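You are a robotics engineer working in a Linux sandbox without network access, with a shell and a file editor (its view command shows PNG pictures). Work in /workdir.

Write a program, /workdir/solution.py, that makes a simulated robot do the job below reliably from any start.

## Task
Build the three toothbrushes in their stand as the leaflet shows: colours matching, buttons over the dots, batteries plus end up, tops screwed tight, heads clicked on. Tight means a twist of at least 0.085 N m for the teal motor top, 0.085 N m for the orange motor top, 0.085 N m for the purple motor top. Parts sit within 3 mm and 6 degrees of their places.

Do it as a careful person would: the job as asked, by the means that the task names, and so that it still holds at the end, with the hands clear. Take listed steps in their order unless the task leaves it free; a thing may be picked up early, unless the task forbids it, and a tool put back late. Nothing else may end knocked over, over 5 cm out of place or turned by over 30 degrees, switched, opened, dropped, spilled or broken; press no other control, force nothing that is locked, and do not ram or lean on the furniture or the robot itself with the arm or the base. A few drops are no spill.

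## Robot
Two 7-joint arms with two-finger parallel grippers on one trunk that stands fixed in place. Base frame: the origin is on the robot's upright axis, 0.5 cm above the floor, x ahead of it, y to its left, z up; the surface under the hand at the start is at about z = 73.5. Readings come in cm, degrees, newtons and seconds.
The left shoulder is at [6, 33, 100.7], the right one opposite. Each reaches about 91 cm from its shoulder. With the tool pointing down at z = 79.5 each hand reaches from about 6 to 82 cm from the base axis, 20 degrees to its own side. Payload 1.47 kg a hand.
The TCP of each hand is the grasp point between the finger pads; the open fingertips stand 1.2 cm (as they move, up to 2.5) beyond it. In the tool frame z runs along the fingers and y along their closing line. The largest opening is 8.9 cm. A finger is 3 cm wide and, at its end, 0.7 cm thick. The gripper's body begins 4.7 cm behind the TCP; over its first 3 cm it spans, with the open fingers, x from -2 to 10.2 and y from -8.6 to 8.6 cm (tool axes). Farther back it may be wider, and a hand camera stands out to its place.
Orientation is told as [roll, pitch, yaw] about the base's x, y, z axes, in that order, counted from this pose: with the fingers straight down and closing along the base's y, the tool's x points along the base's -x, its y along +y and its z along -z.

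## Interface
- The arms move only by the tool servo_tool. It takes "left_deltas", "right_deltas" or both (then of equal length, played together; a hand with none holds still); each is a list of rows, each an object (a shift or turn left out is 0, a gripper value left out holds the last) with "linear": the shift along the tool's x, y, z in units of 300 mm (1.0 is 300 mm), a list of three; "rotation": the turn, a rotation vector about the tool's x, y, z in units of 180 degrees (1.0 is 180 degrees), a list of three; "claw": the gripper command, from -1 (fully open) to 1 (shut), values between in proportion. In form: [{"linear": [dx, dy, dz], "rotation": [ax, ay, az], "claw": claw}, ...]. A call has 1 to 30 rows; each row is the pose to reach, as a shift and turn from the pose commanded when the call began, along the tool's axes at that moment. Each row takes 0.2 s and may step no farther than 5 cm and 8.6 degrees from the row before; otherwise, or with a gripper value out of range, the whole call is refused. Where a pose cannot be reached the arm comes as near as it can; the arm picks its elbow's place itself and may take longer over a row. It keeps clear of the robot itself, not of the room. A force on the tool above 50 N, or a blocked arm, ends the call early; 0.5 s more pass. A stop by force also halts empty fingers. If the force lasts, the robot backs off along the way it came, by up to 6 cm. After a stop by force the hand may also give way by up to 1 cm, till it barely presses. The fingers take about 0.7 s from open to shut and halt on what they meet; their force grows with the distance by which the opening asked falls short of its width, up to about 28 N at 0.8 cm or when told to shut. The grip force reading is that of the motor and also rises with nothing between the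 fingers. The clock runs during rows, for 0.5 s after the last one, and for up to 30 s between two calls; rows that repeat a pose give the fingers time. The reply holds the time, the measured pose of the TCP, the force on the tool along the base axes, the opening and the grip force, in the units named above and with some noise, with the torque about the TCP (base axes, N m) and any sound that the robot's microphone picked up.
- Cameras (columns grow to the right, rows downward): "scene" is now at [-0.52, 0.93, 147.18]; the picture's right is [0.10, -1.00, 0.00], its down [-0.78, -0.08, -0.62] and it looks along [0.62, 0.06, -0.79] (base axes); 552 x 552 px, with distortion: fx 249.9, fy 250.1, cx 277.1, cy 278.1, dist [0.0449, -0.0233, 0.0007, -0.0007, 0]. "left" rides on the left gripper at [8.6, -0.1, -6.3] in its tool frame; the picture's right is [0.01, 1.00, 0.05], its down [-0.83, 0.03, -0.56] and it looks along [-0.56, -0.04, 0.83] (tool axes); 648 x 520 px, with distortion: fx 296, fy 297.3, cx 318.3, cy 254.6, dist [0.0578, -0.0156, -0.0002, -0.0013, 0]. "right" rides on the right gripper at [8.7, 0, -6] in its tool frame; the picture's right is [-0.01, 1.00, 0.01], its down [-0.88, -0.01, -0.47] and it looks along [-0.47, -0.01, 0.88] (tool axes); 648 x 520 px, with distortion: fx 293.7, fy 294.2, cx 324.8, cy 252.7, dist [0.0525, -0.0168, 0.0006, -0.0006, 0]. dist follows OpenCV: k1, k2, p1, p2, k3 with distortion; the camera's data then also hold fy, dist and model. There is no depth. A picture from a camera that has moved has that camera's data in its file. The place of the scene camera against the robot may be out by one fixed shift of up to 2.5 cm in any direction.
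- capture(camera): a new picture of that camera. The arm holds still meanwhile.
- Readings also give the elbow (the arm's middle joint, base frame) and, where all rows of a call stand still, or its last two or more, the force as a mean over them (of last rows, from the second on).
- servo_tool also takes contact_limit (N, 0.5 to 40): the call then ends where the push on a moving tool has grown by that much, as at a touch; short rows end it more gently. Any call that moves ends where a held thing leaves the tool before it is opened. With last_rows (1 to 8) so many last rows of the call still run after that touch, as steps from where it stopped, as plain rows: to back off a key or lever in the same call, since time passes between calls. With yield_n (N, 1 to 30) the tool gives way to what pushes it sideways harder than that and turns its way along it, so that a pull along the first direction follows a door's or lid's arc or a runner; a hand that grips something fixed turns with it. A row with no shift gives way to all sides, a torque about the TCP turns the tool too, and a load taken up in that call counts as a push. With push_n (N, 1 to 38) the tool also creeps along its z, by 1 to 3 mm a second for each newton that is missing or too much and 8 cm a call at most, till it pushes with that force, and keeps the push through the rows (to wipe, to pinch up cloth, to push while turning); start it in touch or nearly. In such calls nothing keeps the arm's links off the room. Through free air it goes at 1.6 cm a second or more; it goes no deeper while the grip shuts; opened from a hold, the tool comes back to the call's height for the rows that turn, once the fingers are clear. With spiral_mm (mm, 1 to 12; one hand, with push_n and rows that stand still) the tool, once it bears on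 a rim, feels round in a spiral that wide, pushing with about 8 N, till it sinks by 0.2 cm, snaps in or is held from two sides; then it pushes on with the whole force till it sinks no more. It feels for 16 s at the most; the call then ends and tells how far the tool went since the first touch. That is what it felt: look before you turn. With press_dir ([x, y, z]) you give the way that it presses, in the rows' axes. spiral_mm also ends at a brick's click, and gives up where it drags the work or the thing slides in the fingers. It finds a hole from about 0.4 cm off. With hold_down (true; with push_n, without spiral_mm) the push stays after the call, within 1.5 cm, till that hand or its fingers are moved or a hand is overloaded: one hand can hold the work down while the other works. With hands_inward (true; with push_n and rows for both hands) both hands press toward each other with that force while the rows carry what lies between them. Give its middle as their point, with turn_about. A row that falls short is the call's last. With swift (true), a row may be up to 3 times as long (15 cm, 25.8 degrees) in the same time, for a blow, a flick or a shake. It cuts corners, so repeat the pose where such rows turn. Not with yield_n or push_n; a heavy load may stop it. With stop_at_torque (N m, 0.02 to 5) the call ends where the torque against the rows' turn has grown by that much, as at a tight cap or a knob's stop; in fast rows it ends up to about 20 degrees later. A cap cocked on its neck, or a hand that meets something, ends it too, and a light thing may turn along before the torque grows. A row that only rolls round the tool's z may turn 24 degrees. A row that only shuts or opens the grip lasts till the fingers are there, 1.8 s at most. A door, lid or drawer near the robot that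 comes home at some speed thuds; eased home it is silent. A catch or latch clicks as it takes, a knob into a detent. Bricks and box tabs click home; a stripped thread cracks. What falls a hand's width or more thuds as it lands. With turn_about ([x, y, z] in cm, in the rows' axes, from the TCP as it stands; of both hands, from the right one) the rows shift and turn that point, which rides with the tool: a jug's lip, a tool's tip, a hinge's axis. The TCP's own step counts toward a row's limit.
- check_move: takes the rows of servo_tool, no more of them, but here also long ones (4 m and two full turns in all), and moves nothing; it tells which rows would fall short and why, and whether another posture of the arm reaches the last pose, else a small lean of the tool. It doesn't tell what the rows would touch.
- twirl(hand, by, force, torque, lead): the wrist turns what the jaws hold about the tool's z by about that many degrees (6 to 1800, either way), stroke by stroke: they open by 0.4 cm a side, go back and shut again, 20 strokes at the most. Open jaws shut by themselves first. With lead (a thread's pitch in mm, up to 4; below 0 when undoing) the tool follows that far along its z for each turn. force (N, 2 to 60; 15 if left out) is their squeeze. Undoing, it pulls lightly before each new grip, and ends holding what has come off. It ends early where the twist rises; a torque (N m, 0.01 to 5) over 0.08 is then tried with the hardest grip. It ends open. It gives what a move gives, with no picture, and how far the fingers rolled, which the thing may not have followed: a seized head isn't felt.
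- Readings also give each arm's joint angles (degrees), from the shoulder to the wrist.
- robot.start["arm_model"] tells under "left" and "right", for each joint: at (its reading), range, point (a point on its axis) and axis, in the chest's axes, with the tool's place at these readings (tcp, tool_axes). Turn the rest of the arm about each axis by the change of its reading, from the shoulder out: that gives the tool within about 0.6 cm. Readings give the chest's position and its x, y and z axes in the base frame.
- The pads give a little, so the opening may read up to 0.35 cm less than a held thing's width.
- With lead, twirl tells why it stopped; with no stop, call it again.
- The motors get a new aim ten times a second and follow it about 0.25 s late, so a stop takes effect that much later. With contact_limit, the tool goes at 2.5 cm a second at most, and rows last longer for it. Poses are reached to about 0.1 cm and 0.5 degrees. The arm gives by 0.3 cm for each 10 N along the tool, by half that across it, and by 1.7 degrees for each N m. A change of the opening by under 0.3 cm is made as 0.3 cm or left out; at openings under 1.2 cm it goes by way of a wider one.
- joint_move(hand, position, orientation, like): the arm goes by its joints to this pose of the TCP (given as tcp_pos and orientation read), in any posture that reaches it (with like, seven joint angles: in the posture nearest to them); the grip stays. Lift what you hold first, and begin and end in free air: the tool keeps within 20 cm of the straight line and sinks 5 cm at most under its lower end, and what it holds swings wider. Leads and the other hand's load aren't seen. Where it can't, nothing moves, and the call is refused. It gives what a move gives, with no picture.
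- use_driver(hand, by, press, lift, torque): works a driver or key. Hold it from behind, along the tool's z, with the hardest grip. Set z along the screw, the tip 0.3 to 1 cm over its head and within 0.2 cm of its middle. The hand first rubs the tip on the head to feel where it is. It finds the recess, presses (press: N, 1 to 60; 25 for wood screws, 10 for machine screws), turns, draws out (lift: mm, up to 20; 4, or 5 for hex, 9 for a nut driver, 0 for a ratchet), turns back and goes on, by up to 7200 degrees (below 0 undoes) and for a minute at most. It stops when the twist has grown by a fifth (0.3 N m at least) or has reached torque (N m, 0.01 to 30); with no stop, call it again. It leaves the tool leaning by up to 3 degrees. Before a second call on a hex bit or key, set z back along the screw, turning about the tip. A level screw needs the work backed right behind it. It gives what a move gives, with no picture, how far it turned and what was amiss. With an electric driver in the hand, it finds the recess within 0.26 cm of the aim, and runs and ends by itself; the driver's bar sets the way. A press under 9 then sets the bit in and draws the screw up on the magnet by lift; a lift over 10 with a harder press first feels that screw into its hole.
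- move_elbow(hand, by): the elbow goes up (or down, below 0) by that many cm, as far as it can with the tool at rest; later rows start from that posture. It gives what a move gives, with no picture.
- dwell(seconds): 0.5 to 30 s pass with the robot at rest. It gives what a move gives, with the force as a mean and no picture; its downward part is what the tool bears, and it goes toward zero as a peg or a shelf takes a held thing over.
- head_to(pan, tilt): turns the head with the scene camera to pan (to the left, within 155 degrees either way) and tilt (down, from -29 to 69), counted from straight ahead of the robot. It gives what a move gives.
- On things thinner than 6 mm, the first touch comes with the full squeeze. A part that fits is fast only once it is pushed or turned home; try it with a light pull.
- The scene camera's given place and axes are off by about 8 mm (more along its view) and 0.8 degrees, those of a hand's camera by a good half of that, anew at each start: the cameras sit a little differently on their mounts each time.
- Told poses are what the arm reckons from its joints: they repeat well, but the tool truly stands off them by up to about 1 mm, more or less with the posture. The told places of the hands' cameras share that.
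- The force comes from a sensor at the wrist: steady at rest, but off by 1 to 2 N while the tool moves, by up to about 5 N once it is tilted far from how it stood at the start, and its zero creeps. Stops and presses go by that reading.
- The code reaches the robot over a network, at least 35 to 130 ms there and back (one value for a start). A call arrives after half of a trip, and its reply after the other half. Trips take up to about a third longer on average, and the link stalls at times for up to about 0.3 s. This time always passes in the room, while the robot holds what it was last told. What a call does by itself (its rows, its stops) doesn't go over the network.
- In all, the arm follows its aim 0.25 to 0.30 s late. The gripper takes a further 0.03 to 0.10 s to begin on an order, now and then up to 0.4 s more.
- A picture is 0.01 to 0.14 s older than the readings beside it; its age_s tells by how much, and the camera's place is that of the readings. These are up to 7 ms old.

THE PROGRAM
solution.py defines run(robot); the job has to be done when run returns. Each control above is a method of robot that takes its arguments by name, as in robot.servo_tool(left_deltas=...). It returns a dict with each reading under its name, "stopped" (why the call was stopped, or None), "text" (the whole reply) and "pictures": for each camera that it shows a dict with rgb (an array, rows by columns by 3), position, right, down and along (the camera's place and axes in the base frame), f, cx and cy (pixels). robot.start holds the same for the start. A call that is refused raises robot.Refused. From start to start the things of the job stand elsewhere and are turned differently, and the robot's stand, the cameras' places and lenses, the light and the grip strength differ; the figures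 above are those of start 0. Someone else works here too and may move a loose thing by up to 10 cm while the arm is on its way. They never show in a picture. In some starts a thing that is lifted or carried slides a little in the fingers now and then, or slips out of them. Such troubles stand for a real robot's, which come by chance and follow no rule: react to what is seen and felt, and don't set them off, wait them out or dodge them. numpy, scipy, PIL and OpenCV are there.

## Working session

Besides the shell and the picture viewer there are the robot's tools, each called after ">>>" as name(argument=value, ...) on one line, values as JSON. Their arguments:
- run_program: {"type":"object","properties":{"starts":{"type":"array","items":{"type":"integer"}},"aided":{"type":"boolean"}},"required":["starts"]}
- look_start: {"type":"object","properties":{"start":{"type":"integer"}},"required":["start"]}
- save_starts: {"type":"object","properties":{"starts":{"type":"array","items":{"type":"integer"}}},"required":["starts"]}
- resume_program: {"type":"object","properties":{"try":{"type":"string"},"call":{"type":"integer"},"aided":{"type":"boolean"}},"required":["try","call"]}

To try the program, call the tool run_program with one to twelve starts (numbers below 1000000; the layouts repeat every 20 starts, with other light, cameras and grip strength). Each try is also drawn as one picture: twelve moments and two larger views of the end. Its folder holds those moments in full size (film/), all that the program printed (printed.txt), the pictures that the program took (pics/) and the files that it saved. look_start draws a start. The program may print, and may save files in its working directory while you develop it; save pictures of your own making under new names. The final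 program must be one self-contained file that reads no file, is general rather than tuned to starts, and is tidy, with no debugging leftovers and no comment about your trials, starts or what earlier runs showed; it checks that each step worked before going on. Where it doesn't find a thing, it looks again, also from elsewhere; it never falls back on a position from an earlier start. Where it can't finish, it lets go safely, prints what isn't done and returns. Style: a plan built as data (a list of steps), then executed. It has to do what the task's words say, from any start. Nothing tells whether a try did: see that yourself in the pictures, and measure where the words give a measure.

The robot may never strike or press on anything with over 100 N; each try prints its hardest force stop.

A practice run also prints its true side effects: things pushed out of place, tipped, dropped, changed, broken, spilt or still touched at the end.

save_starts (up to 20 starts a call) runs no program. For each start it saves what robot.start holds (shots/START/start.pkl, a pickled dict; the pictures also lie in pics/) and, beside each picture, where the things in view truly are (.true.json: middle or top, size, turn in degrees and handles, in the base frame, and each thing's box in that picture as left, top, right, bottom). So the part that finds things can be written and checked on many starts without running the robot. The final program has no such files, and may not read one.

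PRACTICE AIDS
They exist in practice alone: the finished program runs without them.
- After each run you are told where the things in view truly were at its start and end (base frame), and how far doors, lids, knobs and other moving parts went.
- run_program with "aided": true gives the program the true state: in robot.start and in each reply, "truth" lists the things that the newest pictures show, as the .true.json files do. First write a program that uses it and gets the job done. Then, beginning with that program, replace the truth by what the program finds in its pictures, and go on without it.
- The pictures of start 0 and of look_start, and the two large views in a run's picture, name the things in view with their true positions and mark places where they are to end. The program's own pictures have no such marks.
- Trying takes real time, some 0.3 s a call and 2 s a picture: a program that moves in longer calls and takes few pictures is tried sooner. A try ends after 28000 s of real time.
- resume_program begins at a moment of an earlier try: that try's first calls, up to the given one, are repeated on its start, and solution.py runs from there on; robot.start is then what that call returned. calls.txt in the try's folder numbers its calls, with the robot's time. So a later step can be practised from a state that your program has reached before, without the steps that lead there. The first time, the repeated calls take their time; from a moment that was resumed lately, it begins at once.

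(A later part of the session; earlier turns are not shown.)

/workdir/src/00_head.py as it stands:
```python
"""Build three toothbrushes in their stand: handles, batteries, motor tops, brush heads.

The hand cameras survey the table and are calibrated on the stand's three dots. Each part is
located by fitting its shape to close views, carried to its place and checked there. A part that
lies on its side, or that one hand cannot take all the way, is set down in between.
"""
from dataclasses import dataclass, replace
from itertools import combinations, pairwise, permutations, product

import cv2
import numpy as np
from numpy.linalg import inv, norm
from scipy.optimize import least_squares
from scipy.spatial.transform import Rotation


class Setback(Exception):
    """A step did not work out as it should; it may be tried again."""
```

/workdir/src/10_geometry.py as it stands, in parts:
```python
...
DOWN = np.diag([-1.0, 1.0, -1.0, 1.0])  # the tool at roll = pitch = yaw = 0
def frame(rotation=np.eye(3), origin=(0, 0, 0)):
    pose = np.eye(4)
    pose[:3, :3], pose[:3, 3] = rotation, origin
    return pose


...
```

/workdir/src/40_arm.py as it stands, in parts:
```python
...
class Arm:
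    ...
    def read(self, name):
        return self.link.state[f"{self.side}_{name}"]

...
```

```bash
cd /workdir && cat src/40_arm.py dev/harness.py dev/collect.py
```

```text
# ---------------------------------------------------------------------- arms

MAX_GAP = 8.88
TIP = 2.5  # how far the nearly shut fingertips stand beyond the TCP
PAD = 1.55  # half the width of a finger pad
TRAVEL_MARGIN = 1.2


class Link:
    """The robot's controls, with its newest readings."""

    def __init__(self, robot):
        self.robot = robot
        self.state = dict(robot.start)

    def __call__(self, control, **arguments):
        try:
            reply = getattr(self.robot, control)(**arguments)
        except self.robot.Refused as refusal:
            raise Setback(f"{control} was refused: {refusal}") from None
        self.state.update(reply)
        return reply


class Chain:
    """Kinematics of one arm, for many postures at once."""

    def __init__(self, model, chest):
        self.zero = np.array(model["at"])
        self.low, self.high = (np.array(model["range"]) + [7, -7]).T
        self.low[3] = 38  # short of the stretched elbow, where the arm would lock
        self.points = apply(chest, model["point"])
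        self.axes = np.array(model["axis"]) @ chest[:3, :3].T
        self.tool = chest @ frame(np.transpose(model["tool_axes"]), model["tcp"])
        self.shoulder = self.points[0]

    def forward(self, postures):
        """The tool's poses, and a point and the axis of each joint."""
        rotation, origin = np.tile(np.eye(3), (len(postures), 1, 1)), 0
        points, axes = [], []
        for point, axis, angles in zip(self.points, self.axes, np.radians(postures - self.zero).T):
            points.append(rotation @ point + origin)
            axes.append(rotation @ axis)
            rotation = rotation @ Rotation.from_rotvec(np.outer(angles, axis)).as_matrix()
            origin = points[-1] - rotation @ point
        moved = np.tile(np.eye(4), (len(postures), 1, 1))
        moved[:, :3, :3], moved[:, :3, 3] = rotation, origin
        return moved @ self.tool, np.stack(points, 1), np.stack(axes, 1)

    def follow(self, postures, goals, tidy_steps=0):
        """The postures that lead from these to the goals, and which of them get there.

        During the tidy steps the elbow is also drawn to its highest place.
        """
        postures, goals = np.array(postures, float), np.array(goals)
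        for step in range(tidy_steps + 12):
            tools, points, axes = self.forward(postures)
            twist = Rotation.from_matrix(goals[:, :3, :3] @ tools[:, :3, :3].mT).as_rotvec()
            error = np.hstack([goals[:, :3, 3] - tools[:, :3, 3], 30 * twist])
            jacobian = np.dstack([np.cross(axes, tools[:, None, :3, 3] - points), 30 * axes]).mT
            pull = np.radians(postures) * [0, 0, -0.6, 0, -0.08, 0, 0] * (step < tidy_steps)
            rest = error[..., None] - jacobian @ pull[..., None]
            damped = jacobian @ jacobian.mT + 0.3 * np.eye(6)
            change = np.degrees(pull + (jacobian.mT @ np.linalg.solve(damped, rest))[..., 0])
            postures += change / np.maximum(1, abs(change).max(1, keepdims=True) / 25)
            if step < tidy_steps:
                postures[:, 6] = wrap(postures[:, 6])
            postures[:, :6] = np.clip(postures, self.low, self.high)[:, :6]
        return postures, (norm(error, axis=1) < 0.05) & (abs(postures[:, 6]) < self.high[6])

    def solve(self, goals):
        """The most natural posture for each goal, and which goals are in reach."""
        wrists = [(0, 50), (75, 50), (-75, 50), (0, -35)]
        goals = np.repeat(goals, len(wrists), axis=0)
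        seeds = np.tile([0.0, 20, 0, 110, 0, 0, 0], (len(goals), 1))
        seeds[:, 0] = heading((goals[:, :3, 3] - self.shoulder).T) * self.axes[0, 2]
        seeds[:, 4:6] = wrists * (len(goals) // len(wrists))
        roll = self.forward(seeds)[0][:, :3, :3].mT @ goals[:, :3, :3]
        roll = heading([roll[:, 0, 0] + roll[:, 1, 1], roll[:, 1, 0] - roll[:, 0, 1]])
        seeds[:, 6] = roll * np.sign(self.axes[6] @ self.tool[:3, 2])
        postures, reached = self.follow(seeds, goals, tidy_steps=20)
        cost = np.where(reached, abs(postures) @ [0, 0, 1, 0, 0.2, 0, 0.1], np.inf)
        best = cost.reshape(-1, len(wrists)).argmin(1) + np.arange(0, len(goals), len(wrists))
        return postures[best], reached[best] & (abs(postures[best, 2]) < 70)


def hand_boxes(gap):
    """The gripper as boxes (low and high corner) in the tool's frame; the pads come first."""
    half = gap / 2
    tip = np.sqrt(5.5 ** 2 - (half - 0.9) ** 2) - 3  # the fingers swing on 5.5 cm links
    boxes = []
    for width, inner, outer, back, front in [(PAD, 0, 0.7, 4, 0), (0.85, 0.7, 1.4, 4, 0.5),
                                             (1.5, 0, 2.7, 5.6, 3.8), (1.5, 0, 5.4, 8.5, 5.3)]:
        boxes.append([(-width, half + inner, tip - back), (width, half + outer, tip - front)])
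        boxes.append([(-width, -half - outer, tip - back), (width, -half - inner, tip - front)])
    return np.array(boxes + [
        [(-3, -5.8, -7.5), (3, 5.8, -4.6)],  # palm
        [(-4, -6.5, -16), (4, 6.5, -7.5)],  # body
        [(-5.5, -2.2, -12.5), (8, 2.2, -8)],  # plug and camera bracket
        [(7, -2.3, -10.7), (11.4, 2.3, -5.7)],  # camera
    ])


def hand_clearance(tools, boxes, obstacles):
    """For each pose of the tool, the distance from its boxes to the nearest obstacle point."""
    middles, halves = boxes.mean(1), (boxes[:, 1] - boxes[:, 0]) / 2
    clearances = []
    for tool in tools:
        near = apply(inv(tool), obstacles[norm(obstacles - tool[:3, 3], axis=1) < 22])
        outside = np.maximum(abs(near[:, None] - middles) - halves, 0)
        clearances.append(norm(outside, axis=2).min(initial=5))
    return np.array(clearances)


def lowest(tools, boxes):
    """For each pose of the tool, the height of the lowest corner of its boxes."""
    tools = np.array(tools)
    up, halves = tools[:, 2, :3], (boxes[:, 1] - boxes[:, 0]) / 2
    return (up @ boxes.mean(1).T - abs(up) @ halves.T).min(1) + tools[:, 2, 3]


class Arm:
    """One arm with its gripper and its camera."""

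    def __init__(self, link, side, world):
        self.link, self.side, self.world = link, side, world
        chest = frame(np.transpose(link.state["chest axes"]), link.state["chest position"])
        self.chain = Chain(link.state["arm_model"][side], chest)
        self.outward = np.sign(self.chain.shoulder[1])
        self.aim = self.pose  # the commanded pose, which rows count from
        self.mount = np.zeros(7)  # corrects the camera's told place, axes and focal length
        self.held = None  # the part between the fingers
        self.hold = None  # its pose in the tool's frame

    def read(self, name):
        return self.link.state[f"{self.side}_{name}"]

    @property
    def pose(self):
        rotation = Rotation.from_euler("xyz", self.read("orientation"), degrees=True)
        return frame(rotation.as_matrix(), self.read("tcp_pos")) @ DOWN

    @property
    def posture(self):
        return np.array(self.read("joint angles"))

    @property
    def gap(self):
        return self.read("finger_gap")

    def distance(self, point):
        return norm(point[:2] - self.chain.shoulder[:2])

    def bearing(self, point):
        return heading(point[:2] - self.chain.shoulder[:2])

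    def boxes(self):
        """The gripper as it is now, with what it holds."""
        if not self.held:
            return hand_boxes(self.gap)
        points = apply(self.hold, self.world.scale * HULLS[self.held.kind])
        return np.vstack([hand_boxes(self.gap), [[points.min(0), points.max(0)]]])

    def clearance(self, postures, boxes, obstacles):
        """For each posture, how far hand, wrist and forearm keep from the obstacles."""
        tools, points, axes = self.chain.forward(np.array(postures))
        tcp, along, wrist = tools[:, :3, 3], tools[:, :3, 2], points[:, 5]
        clearances = hand_clearance(tools, boxes, obstacles)
        for start, end, radius in [(tcp - 18 * along, tcp - 25 * along, 5.0),
                                   (wrist - 3 * axes[:, 5], wrist + 3 * axes[:, 5], 5.5),
                                   (wrist, points[:, 3], 5.5)]:
            span, offsets = (end - start)[:, None], obstacles[::3] - start[:, None]
            share = np.clip((offsets * span).sum(2) / (span ** 2).sum(2), 0, 1)
            to_things = norm(offsets - share[..., None] * span, axis=2).min(1, initial=20)
            to_table = np.minimum(start[:, 2], end[:, 2]) - self.world.table
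            clearances = np.minimum(clearances, np.minimum(to_things, to_table) - radius)
        return clearances

    def travel(self, goal, posture=None):
        """Go through free air to a pose, rising as far as the things on the way demand."""
        if posture is None:
            (posture,), (reached,) = self.chain.solve([goal])
            if not reached:
                raise Setback(f"a pose is out of the {self.side} hand's reach")
        for rise in (0, 4, 8, 13, 18):
            way = self.way(goal, posture, rise)
            if self.is_free(way):
                break
        else:
            raise Setback(f"the {self.side} hand has no free way")
        stops = [stop for start, end in pairwise(way) for stop in self.legs(start, end)]
        for tool, stop in zip([*self.chain.forward(np.array(stops))[0][:-1], goal], stops):
            angles = Rotation.from_matrix((tool @ DOWN)[:3, :3]).as_euler("xyz", degrees=True)
            reply = self.link("joint_move", hand=self.side, position=tool[:3, 3].tolist(),
                              orientation=angles.tolist(), like=stop.tolist())
            self.aim = self.pose if reply["stopped"] else tool
            if reply["stopped"]:
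                raise Setback(f"the {self.side} hand was stopped: {reply['stopped']}")

    def way(self, goal, posture, rise):
        """Postures from here to a goal, with both ends first lifted to a common height."""
        height = min(self.pose[2, 3], goal[2, 3]) + rise
        way = [self.posture]
        for tool, end in ((self.pose, self.posture), (goal, posture)):
            if height > tool[2, 3] + 1:
                lifted = self.chain.follow([end], [shift(z=height - tool[2, 3]) @ tool])[0][0]
                way.append(np.clip(lifted, self.chain.low, self.chain.high))
        return way + [posture]

    def is_free(self, way):
        path = np.vstack([np.linspace(start, end, 3 + int(abs(end - start).max() / 4))
                          for start, end in pairwise(way)])
        over_table = lowest(self.chain.forward(path)[0], self.boxes()) - self.world.table
        room = np.minimum(self.clearance(path, self.boxes(), self.world.obstacles()),
                          over_table - CLUTTER_HEIGHT)
        return room.min() >= min(TRAVEL_MARGIN, room[0] - 0.2, room[-1] - 0.2)

    def legs(self, start, end):
        """Split a move by the joints so that the tool stays near the chord of each leg."""
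        track = self.chain.forward(np.linspace(start, end, 11))[0][:, :3, 3]
        bulge = norm(track - np.linspace(track[0], track[-1], 11), axis=1).max()
        if bulge < 12 and track[:, 2].min() > track[[0, -1], 2].min() - 3:
            return [end]
        return self.legs(start, (start + end) / 2) + self.legs((start + end) / 2, end)

    def servo(self, rows, **options):
        return self.link("servo_tool", **{f"{self.side}_deltas": rows}, **options)

    def slide(self, goal, step=2.0, **options):
        """Go to a nearby pose in a straight line; true if something stopped the hand."""
        move = inv(self.aim) @ goal
        linear, rotation = move[:3, 3], rotvec(move)
        if norm(rotation) < 0.4:  # finer than the arm can turn
            rotation = np.zeros(3)
        count = int(np.clip(np.ceil(max(norm(linear) / step, norm(rotation) / 5)), 1, 30))
        rows = [{"linear": (linear * share / 30).tolist(),
                 "rotation": (rotation * share / 180).tolist()}
                for share in np.arange(1, count + 1) / count]
        stopped = self.servo(rows, **options)["stopped"]
        self.aim = self.aim @ shift(*linear) @ turn(*rotation)
        if stopped or norm(self.aim[:3, 3] - self.pose[:3, 3]) > 0.5:
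            self.aim = self.pose
            return True
        return False

    def set_gap(self, gap):
        self.servo([{"claw": 1 - 2 * min(gap, MAX_GAP) / MAX_GAP}])

    def look(self):
        """A picture by the hand's camera, once the arm has come to rest."""
        self.link("dwell", seconds=0.5)
        return View(self.link("capture", camera=self.side)["pictures"][self.side], self)

    def park(self):
        place = self.chain.shoulder + [28, 16 * self.outward, 1]
        if norm(self.pose[:3, 3] - place) > 3:
            self.travel(shift(*place) @ turn(z=self.bearing(place) + 180) @ DOWN)


# ===== development harness (not part of the final file)
import pickle as _pickle, time as _time
_LOG=[]
class _Proxy:
    def __init__(s,r): s._r=r; s.start=r.start; s.Refused=r.Refused; _LOG.append(('start',{},_strip(r.start)))
    def __getattr__(s,n):
        def f(**k):
            try: rep=getattr(s._r,n)(**k)
            except s.Refused as e:
                _LOG.append((n,k,{'refused':str(e)})); raise
            _LOG.append((n,k,_strip(rep)))
            if rep.get('heard') and rep['heard']!='snap': dbg('HEARD',rep['heard'])
            if rep.get('stopped') and 'as much as was asked' not in rep['stopped']: dbg('STOP',n,rep['stopped'])
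            return rep
        return f
def _strip(r):
    d={k:v for k,v in r.items() if k not in('pictures','text')}
    d['pictures']={c:{a:b for a,b in p.items() if a!='rgb'} for c,p in r.get('pictures',{}).items()}
    return d
_DBG=[]
def dbg(*a):
    t=next((l[2]['t'] for l in _LOG[::-1] if 't' in l[2]),0)
    with np.printoptions(precision=2,suppress=True,linewidth=200):
        _DBG.append(f'[{len(_LOG)-1} {t:.0f}s] '+' '.join(f'{x:.2f}' if isinstance(x,float) else str(x) for x in a))
    if globals().get('_ECHO'): print(_DBG[-1])
_run=run
def run(robot):
    t=_time.time()
    try: _run(_Proxy(robot))
    finally:
        if not globals().get('_ECHO'):
            dbg('real s',_time.time()-t,'cpu',_time.process_time())
            _pickle.dump(_LOG,open('log.pkl','wb')); open('dbg.txt','w').write('\n'.join(_DBG)+'\n')

class View:
    def __init__(s,pic,arm): pass
class W:
    scale=1
    def __init__(s): s.T={}; s.table=74.7
    def upd(s,tr):
        for t in tr or []: s.T[t['name'],tuple(t['centre']) if t['name']=='toothbrush battery' else 0]=t
    def obstacles(s):
        P=[np.zeros((0,3))]
        for t in s.T.values():
            h=np.array(t['size'])/2; M=shift(*t['centre'])@turn(z=t['yaw'])
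            if t['name']=='leaflet':
                g=grid(np.arange(-21,21.1,2),np.arange(0,1.01,.07)); P.append(apply(M,np.c_[g[:,0],-9.65+g[:,1]*14,-13.25+26.5*g[:,1]]))
            else: P.append(apply(M,grid(*[np.linspace(-a,a,int(a)+2) for a in h])))
        return np.vstack(P)
def orbit(arm,point,height,tilts,n):
    out=[]
    for yaw in range(0,360,30):
        b=arm.bearing(point)
        G=[shift(*point)@turn(z=b)@turn(y=-lean)@turn(z=yaw+15)@turn(*tilts[yaw//60%len(tilts)])@shift(z=height)@DOWN for lean in(0,10,20,30,40,50)]
        q,ok=arm.chain.solve(G); ok&=arm.clearance(q,arm.boxes(),arm.world.obstacles())>1.5
        ok&=lowest(G,arm.boxes())>arm.world.table+6
        if ok.any(): i=ok.argmax(); out.append((G[i],q[i]))
    out=sorted(out,key=lambda o:o[1][6])
    return [out[i] for i in sorted(set(np.linspace(0,len(out)-1,2*n+1).round().astype(int)[1::2]))] if out else []
def run(robot):
    link=Link(robot); w=W(); w.upd(robot.start['truth'])
    arms=[Arm(link,s,w) for s in('left','right')]
    def tr(arm,*a):
        try: arm.travel(*a); return True
        except Setback as e: dbg('SETBACK',e); print(e)
    def look(arm,tag): arm.look(); _LOG[-1][1]['tag']=tag; w.upd(link.state['truth'])
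    arms[1].park()
    for arm in arms:
        arm.set_gap(0.0)
        for rad,az,lean in[(36,15,10),(50,12,45),(50,-15,45),(50,-40,45),(38,-48,10),(36,-15,10)]:
            tr(arm,shift(*arm.chain.shoulder[:2],98)@turn(z=az*arm.outward)@shift(rad)@turn(z=180)@turn(y=lean)@DOWN); look(arm,'survey')
        arm.park()
    rng=np.random.default_rng(int(robot.start['left_tcp_pos'][0]*100))
    for arm in arms:
        st=w.T['toothbrush stand',0]; w.table=st['foot_top_z'][0]
        for g,q in orbit(arm,np.array(st['centre']),10,[(15,20,0),(-15,-5,0),(0,25,0),(15,-5,0),(-15,20,0),(0,-10,0)],6):
            if tr(arm,g,q): look(arm,'cal')
        arm.set_gap(4.0)
        for k in(('handle','battery') if arm.side=='left' else('top','head')):
            c=[t for t in w.T.values() if t['name'].endswith(k) and arm.distance(np.array(t['centre']))<86]
            t=c[rng.integers(len(c))]
            for g,q in orbit(arm,np.array(t['centre'][:2]+[max(t['foot_top_z'][1],w.table+4)]),5,[(0,0,0)],3):
                if tr(arm,g,q): look(arm,(t['name'],t['centre']))
        arm.park()
```

```bash
cd /workdir && cat dev/mos.py dev/truth.py dev/cal0.py dev/geo0.py; ls runs/016_start19 runs/016_start19/pics | head -120
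```

```text
import sys,cv2,numpy as np
def mosaic(ims,cols):
    h=max(i.shape[0] for i in ims); w=max(i.shape[1] for i in ims)
    ims=[cv2.copyMakeBorder(i,0,h-i.shape[0],0,w-i.shape[1],0) for i in ims]
    while len(ims)%cols: ims.append(np.zeros_like(ims[0]))
    return np.vstack([np.hstack(ims[i:i+cols]) for i in range(0,len(ims),cols)])
if __name__=='__main__':
    # mos.py cols scale file[:x0,y0,x1,y1] ...
    cols=int(sys.argv[1]); sc=float(sys.argv[2]); ims=[]
    for a in sys.argv[3:]:
        f,*c=a.split(':'); im=cv2.imread(f)
        if c:
            x0,y0,x1,y1=map(int,c[0].split(',')); im=im[y0:y1,x0:x1]
        im=cv2.resize(im,None,fx=sc,fy=sc,interpolation=cv2.INTER_CUBIC if sc>1 else cv2.INTER_AREA)
        cv2.putText(im,f.split('/')[-1][:-4],(3,12),0,0.4,(0,0,255),1); ims.append(im)
    cv2.imwrite('/workdir/pics/m.png',mosaic(ims,cols))
import json,numpy as np
def truth(s):
    T={}
    for c in ['scene','left','right']:
        for t in json.load(open(f'/workdir/shots/{s}/pics/000_{c}.true.json'))['things']:
            T[(t['name'],tuple(t['centre']))]=t
    return list(T.values())
import sys; sys.path.insert(0,'/workdir/dev')
from lib0 import *
from scipy.optimize import least_squares
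np.set_printoptions(suppress=True,precision=3,linewidth=170)
L=pickle.load(open('/workdir/runs/007_start0/log.pkl','rb'))
print({k:v for k,v in L[0]['rd'].items() if k!='truth'},{k:v for k,v in L[0]['pic'].items() if k!='rgb'})
def proj(pic,P,x=np.zeros(6)):
    R=np.array([pic['right'],pic['down'],pic['along']]).T
    C=pic['position']+R@x[:3]; R=R@Rot.from_rotvec(x[3:6],degrees=True).as_matrix()
    Q=(P-C)@R; u=Q[:,0]/Q[:,2]; v=Q[:,1]/Q[:,2]; r2=u*u+v*v; k1,k2,p1,p2,k3=pic['dist']
    g=1+k1*r2+k2*r2*r2
    a=u*g+2*p1*u*v+p2*(r2+2*u*u); b=v*g+p1*(r2+2*v*v)+2*p2*u*v
    f=1+(x[6]/100 if len(x)>6 else 0); c=x[7:9] if len(x)>7 else [0,0]
    return np.c_[a*pic['f']*f+pic['cx'],b*pic['fy']*f+pic['cy']]+c
def dot(pic,uv):
    im=pic['rgb'].astype(np.float32); hsv=cv2.cvtColor(pic['rgb'],cv2.COLOR_RGB2HSV)
    m=((hsv[...,1]>100)&(hsv[...,2]>50)).astype(np.uint8); n,lab,st,ce=cv2.connectedComponentsWithStats(m)
    d=np.linalg.norm(ce-uv,axis=1)+1e3*(st[:,4]<40); i=d.argmin()
    if d[i]>25 or i==0: return None
    M=(lab==i).astype(np.uint8); k=np.ones((3,3),np.uint8)
    ci=np.median(im[cv2.erode(M,k,iterations=2)>0],0); D=cv2.dilate(M,k,iterations=3); co=np.median(im[(cv2.dilate(D,k)>D)],0)
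    w=np.linalg.pinv(np.c_[ci,co])[0]; a=np.clip((im@w-.2)/.6,0,1)*D
    mo=cv2.moments(a); return np.array([mo['m10'],mo['m01']])/mo['m00']
a=np.radians(-81.4); u=np.array([np.cos(a),np.sin(a),0]); v=np.array([-u[1],u[0],0])
D0=np.array([[58.6,8.7,75]+u*7.2*i-v*2 for i in(-1,0,1)])
CAL={}
for h in('right','left'):
    O=[(l['pic'],i,dot(l['pic'],proj(l['pic'],D0)[i])) for l in L if l['cam']==h and l['tag']=='cal' for i in range(3)]
    O=[o for o in O if o[2] is not None]
    for n in(6,7,9):
        f=lambda x:np.concatenate([proj(p,x[n:].reshape(3,3)[[i]],x[:n])[0]-uv for p,i,uv in O])
        r=least_squares(f,np.r_[np.zeros(n),D0.ravel()],loss='soft_l1',f_scale=.5)
        print(h,len(O),'rms',np.sqrt((r.fun**2).mean()).round(2),np.median(abs(r.fun)).round(2),r.x[:n],r.x[n:]); CAL[h,n]=r.x[:n]
    print(r.fun.round(1))
pickle.dump(CAL,open('/workdir/dev/cal0.pkl','wb'))
import io,contextlib
with contextlib.redirect_stdout(io.StringIO()): from cal0 import *
from mos import mosaic
def plane(l,o,u,v,w,hh,k=60,grid=True):
    X,Y=np.meshgrid(np.arange(w[0],w[1],1/k),np.arange(hh[1],hh[0],-1/k))
    P=o+X.reshape(-1,1)*u+Y.reshape(-1,1)*v
    uv=proj(l['pic'],P,CAL[l['cam'],7]).astype(np.float32).reshape(*X.shape,2)
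    im=cv2.remap(l['pic']['rgb'][...,::-1].copy(),uv[...,0],uv[...,1],cv2.INTER_CUBIC)
    for x in np.arange(np.ceil(w[0]),w[1],.5):
        for y in np.arange(np.ceil(hh[0]),hh[1],.5):
            cv2.circle(im,(int(round((x-w[0])*k)),int(round((hh[1]-y)*k))),2 if x==0 and y==0 else 1,(0,0,255) if x%1==0 and y%1==0 else (0,255,255),-1)
    return im
if __name__=='__main__':
    a=np.radians(-81.35); u=np.array([np.cos(a),np.sin(a),0]); v=np.array([-u[1],u[0],0])
    ims=[plane(l,np.array([56.24,8.35,76.95]),u,v,(-2.5,2.5),(0,5.5)) for l in L if l['cam']=='left' and l['tag']=='cal'][:12]
    cv2.imwrite('/workdir/pics/m.png',mosaic(ims[1:11],5))
runs/016_start19:
calls.txt
dbg.txt
film
film.png
log.pkl
pics
printed.txt
solution.py

runs/016_start19/pics:
000_left.json
000_left.png
000_right.json
000_right.png
000_scene.json
000_scene.png
008_left.json
008_left.png
011_left.json
011_left.png
015_left.json
015_left.png
018_left.json
018_left.png
022_left.json
022_left.png
025_left.json
025_left.png
031_right.json
031_right.png
035_right.json
035_right.png
038_right.json
038_right.png
042_right.json
042_right.png
045_right.json
045_right.png
049_right.json
049_right.png
055_left.json
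055_left.png
059_left.json
059_left.png
062_left.json
062_left.png
066_left.json
066_left.png
070_left.json
070_left.png
073_left.json
073_left.png
078_left.json
078_left.png
082_left.json
082_left.png
085_left.json
085_left.png
089_left.json
089_left.png
093_left.json
093_left.png
096_left.json
096_left.png
103_right.json
103_right.png
106_right.json
106_right.png
110_right.json
110_right.png
113_right.json
113_right.png
117_right.json
117_right.png
120_right.json
120_right.png
127_right.json
127_right.png
130_right.json
130_right.png
134_right.json
134_right.png
139_right.json
139_right.png
142_right.json
142_right.png
146_right.json
146_right.png
```

```bash
cd /workdir && cat runs/016_start19/dbg.txt; cd runs/016_start19/pics; python3 /workdir/dev/mos.py 3 0.75 008_left.png 011_left.png 015_left.png 018_left.png 022_left.png 025_left.png 031_right.png 035_right.png 038_right.png 042_right.png 045_right.png 049_right.png
```

```text
[123 169s] real s 148.97 cpu 2.56
```

View /workdir/pics/m.png

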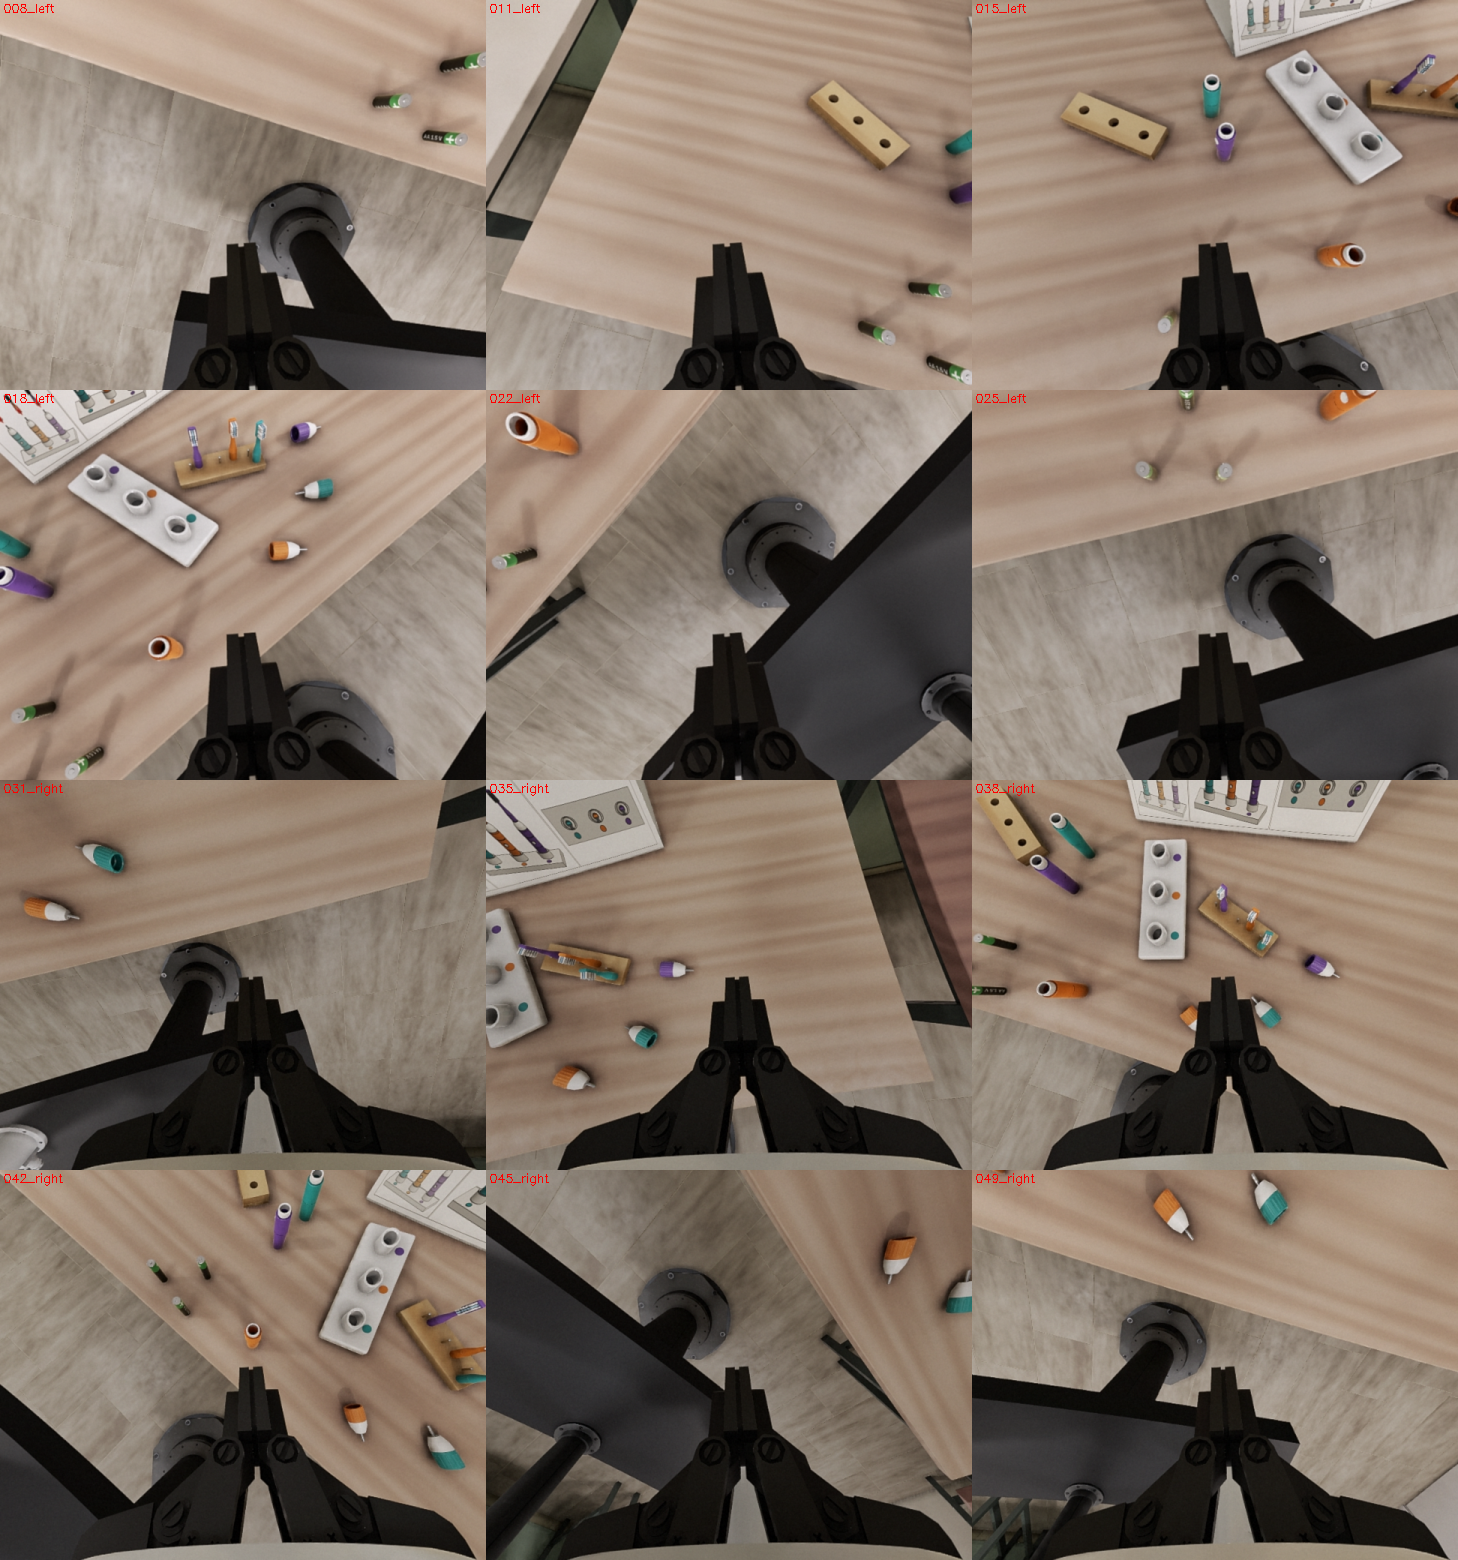

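```bash
cd /workdir/runs/016_start19/pics; python3 /workdir/dev/mos.py 4 0.6 $(ls *.png | tail -24)
```

```text
(no output)
```

View /workdir/pics/m.png

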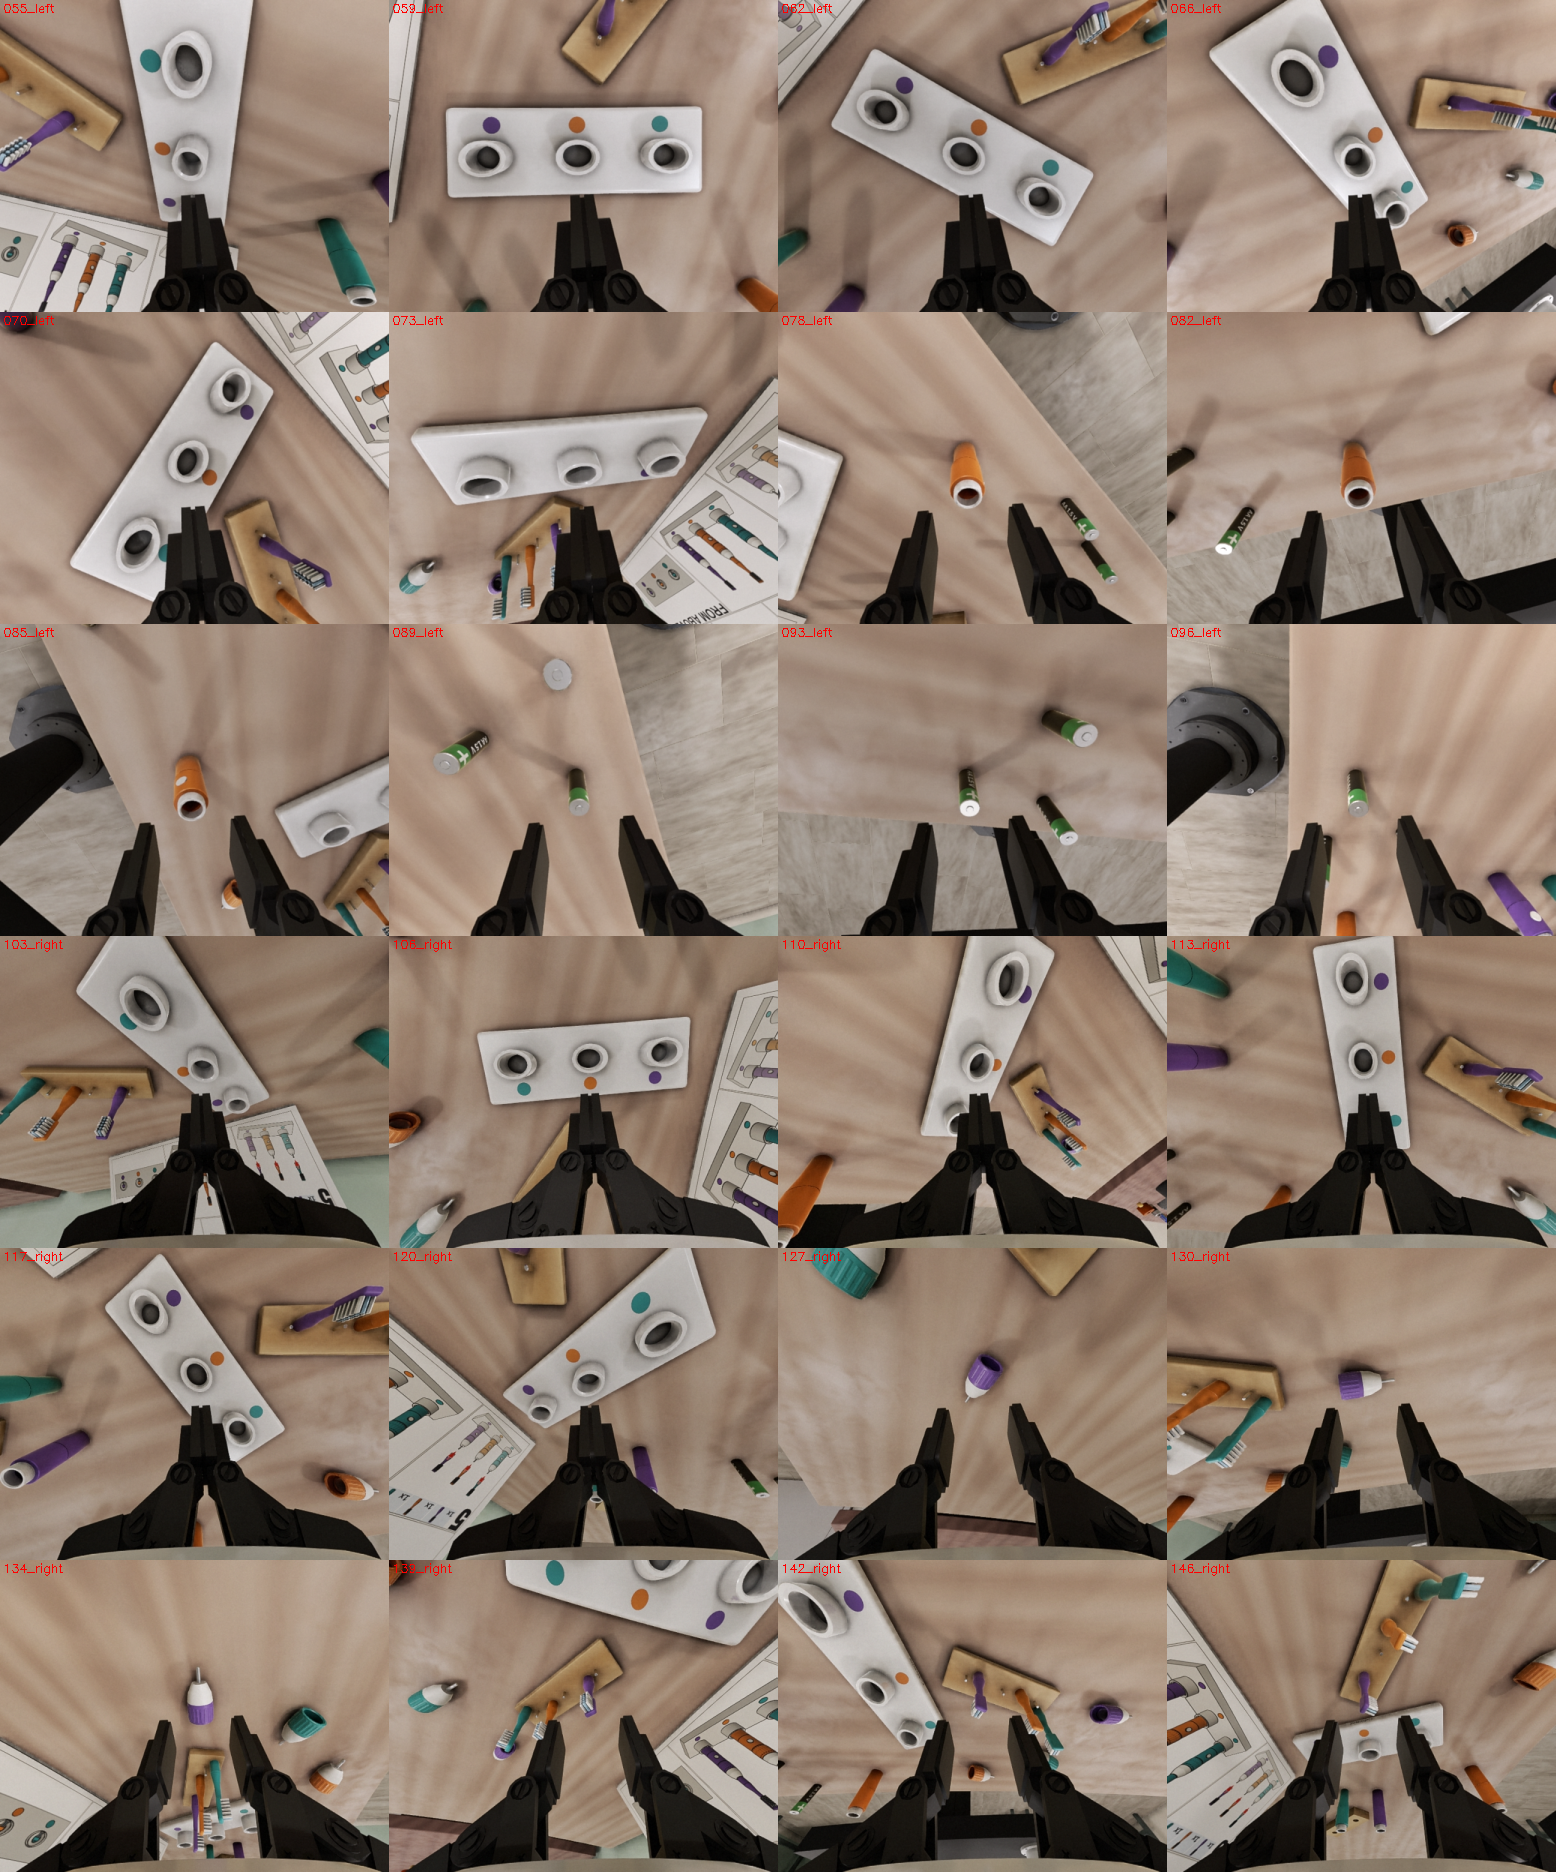

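```bash
cd /workdir && cat > /tmp/a.py <<'E'
import pickle,numpy as np
exec(open('src/00_head.py').read()+open('src/10_geometry.py').read())
np.set_printoptions(precision=2,suppress=True,linewidth=200)
for s in list(range(22))+[39,59,777,100019]:
    st=pickle.load(open(f'shots/{s}/start.pkl','rb')); o=[]
    for h in('left','right'):
        T=frame(Rotation.from_euler('xyz',st[h+'_orientation'],degrees=True).as_matrix(),st[h+'_tcp_pos'])@DOWN
        p=st['pictures'][h]; C=inv(T)@frame(np.array([p['right'],p['down'],p['along']]).T,p['position'])
        o+=[C[:3,3],np.degrees(np.arcsin([-C[0,2],C[1,2],C[0,0]])).round(0),round(p['f'])]
    print(s,*o,p['rgb'].shape)
E
python3 /tmp/a.py
```

```text
0 [ 8.58 -0.12 -6.26] [34. -2.  1.] 296 [ 8.7   0.01 -6.06] [28. -1. -1.] 294 (520, 648, 3)
1 [ 8.78 -0.2  -6.35] [29.  2.  5.] 298 [ 8.91  0.07 -6.39] [35. -1. -2.] 276 (520, 648, 3)
2 [ 8.95  0.02 -6.21] [32. -2. -5.] 267 [ 8.59 -0.54 -6.24] [34.  3. -4.] 283 (520, 648, 3)
3 [ 8.99  0.56 -6.04] [30.  3.  2.] 294 [ 8.78  0.5  -6.32] [33. -4.  2.] 320 (520, 648, 3)
4 [ 8.88 -0.14 -6.06] [35. -3. -4.] 285 [ 8.51  0.05 -6.17] [34.  1. -1.] 262 (520, 648, 3)
5 [ 8.64  0.07 -6.2 ] [36. -2. -6.] 302 [ 9.37  0.47 -6.32] [32.  1.  1.] 252 (520, 648, 3)
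6 [ 8.49  0.52 -6.17] [35. -3.  3.] 288 [ 8.54 -0.14 -6.05] [35. -1.  4.] 266 (520, 648, 3)
7 [ 9.16  0.33 -6.35] [31. -4. -4.] 288 [ 8.29  0.16 -5.96] [35.  0. -4.] 322 (520, 648, 3)
8 [ 9.05 -0.04 -6.3 ] [30.  4.  5.] 280 [ 8.86 -0.28 -6.09] [30. -0.  2.] 303 (520, 648, 3)
9 [ 8.38 -0.06 -5.89] [31. -0. -4.] 277 [ 8.52  0.17 -6.47] [33.  2. -3.] 306 (520, 648, 3)
10 [ 8.38  0.43 -6.1 ] [31.  2.  6.] 309 [ 9.08 -0.26 -6.22] [30.  1. -5.] 289 (520, 648, 3)
11 [ 8.87 -0.1  -6.32] [29.  2.  5.] 295 [ 9.21  0.11 -6.62] [30.  1.  3.] 315 (520, 648, 3)
12 [ 9.36 -0.12 -6.12] [27. -3.  3.] 303 [ 8.58  0.22 -6.6 ] [33. -1.  4.] 288 (520, 648, 3)
13 [ 8.96 -0.11 -5.92] [30.  1. -1.] 256 [ 8.99  0.66 -6.31] [34.  2.  1.] 280 (520, 648, 3)
14 [ 9.02  0.44 -5.71] [27.  2. -4.] 252 [ 9.45  0.35 -6.4 ] [28.  1. -0.] 265 (520, 648, 3)
15 [ 8.97 -0.24 -5.96] [33.  2. -1.] 277 [ 8.95  0.1  -6.57] [29.  4.  5.] 236 (520, 648, 3)
16 [ 9.25 -0.35 -6.33] [28. -3. -4.] 294 [ 9.27  0.21 -6.26] [35. -0.  3.] 288 (520, 648, 3)
17 [ 8.83  0.32 -6.58] [26.  3. -3.] 244 [ 8.79  0.1  -6.51] [28. -3.  3.] 273 (520, 648, 3)
18 [ 8.72  0.08 -6.42] [26.  1.  4.] 286 [ 9.03 -0.53 -6.61] [28.  0. -1.] 297 (520, 648, 3)
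19 [ 8.72 -0.19 -6.27] [26.  2. -2.] 332 [ 8.53  0.15 -6.43] [36. -2. -4.] 262 (520, 648, 3)
20 [ 8.49  0.06 -5.93] [35. -2. -1.] 270 [ 9.   -0.41 -6.11] [34.  3.  4.] 258 (520, 648, 3)
21 [ 8.53 -0.31 -5.92] [36. -3. -2.] 248 [ 9.14 -0.19 -6.11] [34. -3.  0.] 301 (520, 648, 3)
39 [ 8.76 -0.36 -6.09] [27. -3. -5.] 295 [ 8.8  -0.53 -6.32] [33. -3. -2.] 270 (520, 648, 3)
59 [ 9.22 -0.43 -6.14] [33.  2.  3.] 289 [ 9.25 -0.27 -6.11] [29. -3. -1.] 312 (520, 648, 3)
777 [ 9.   -0.33 -6.  ] [34. -2.  1.] 295 [ 8.53 -0.47 -6.1 ] [35. -4. -1.] 257 (520, 648, 3)
100019 [ 9.15  0.19 -6.42] [33. -0. -1.] 278 [ 8.85  0.12 -6.48] [36.  2.  3.] 271 (520, 648, 3)
```

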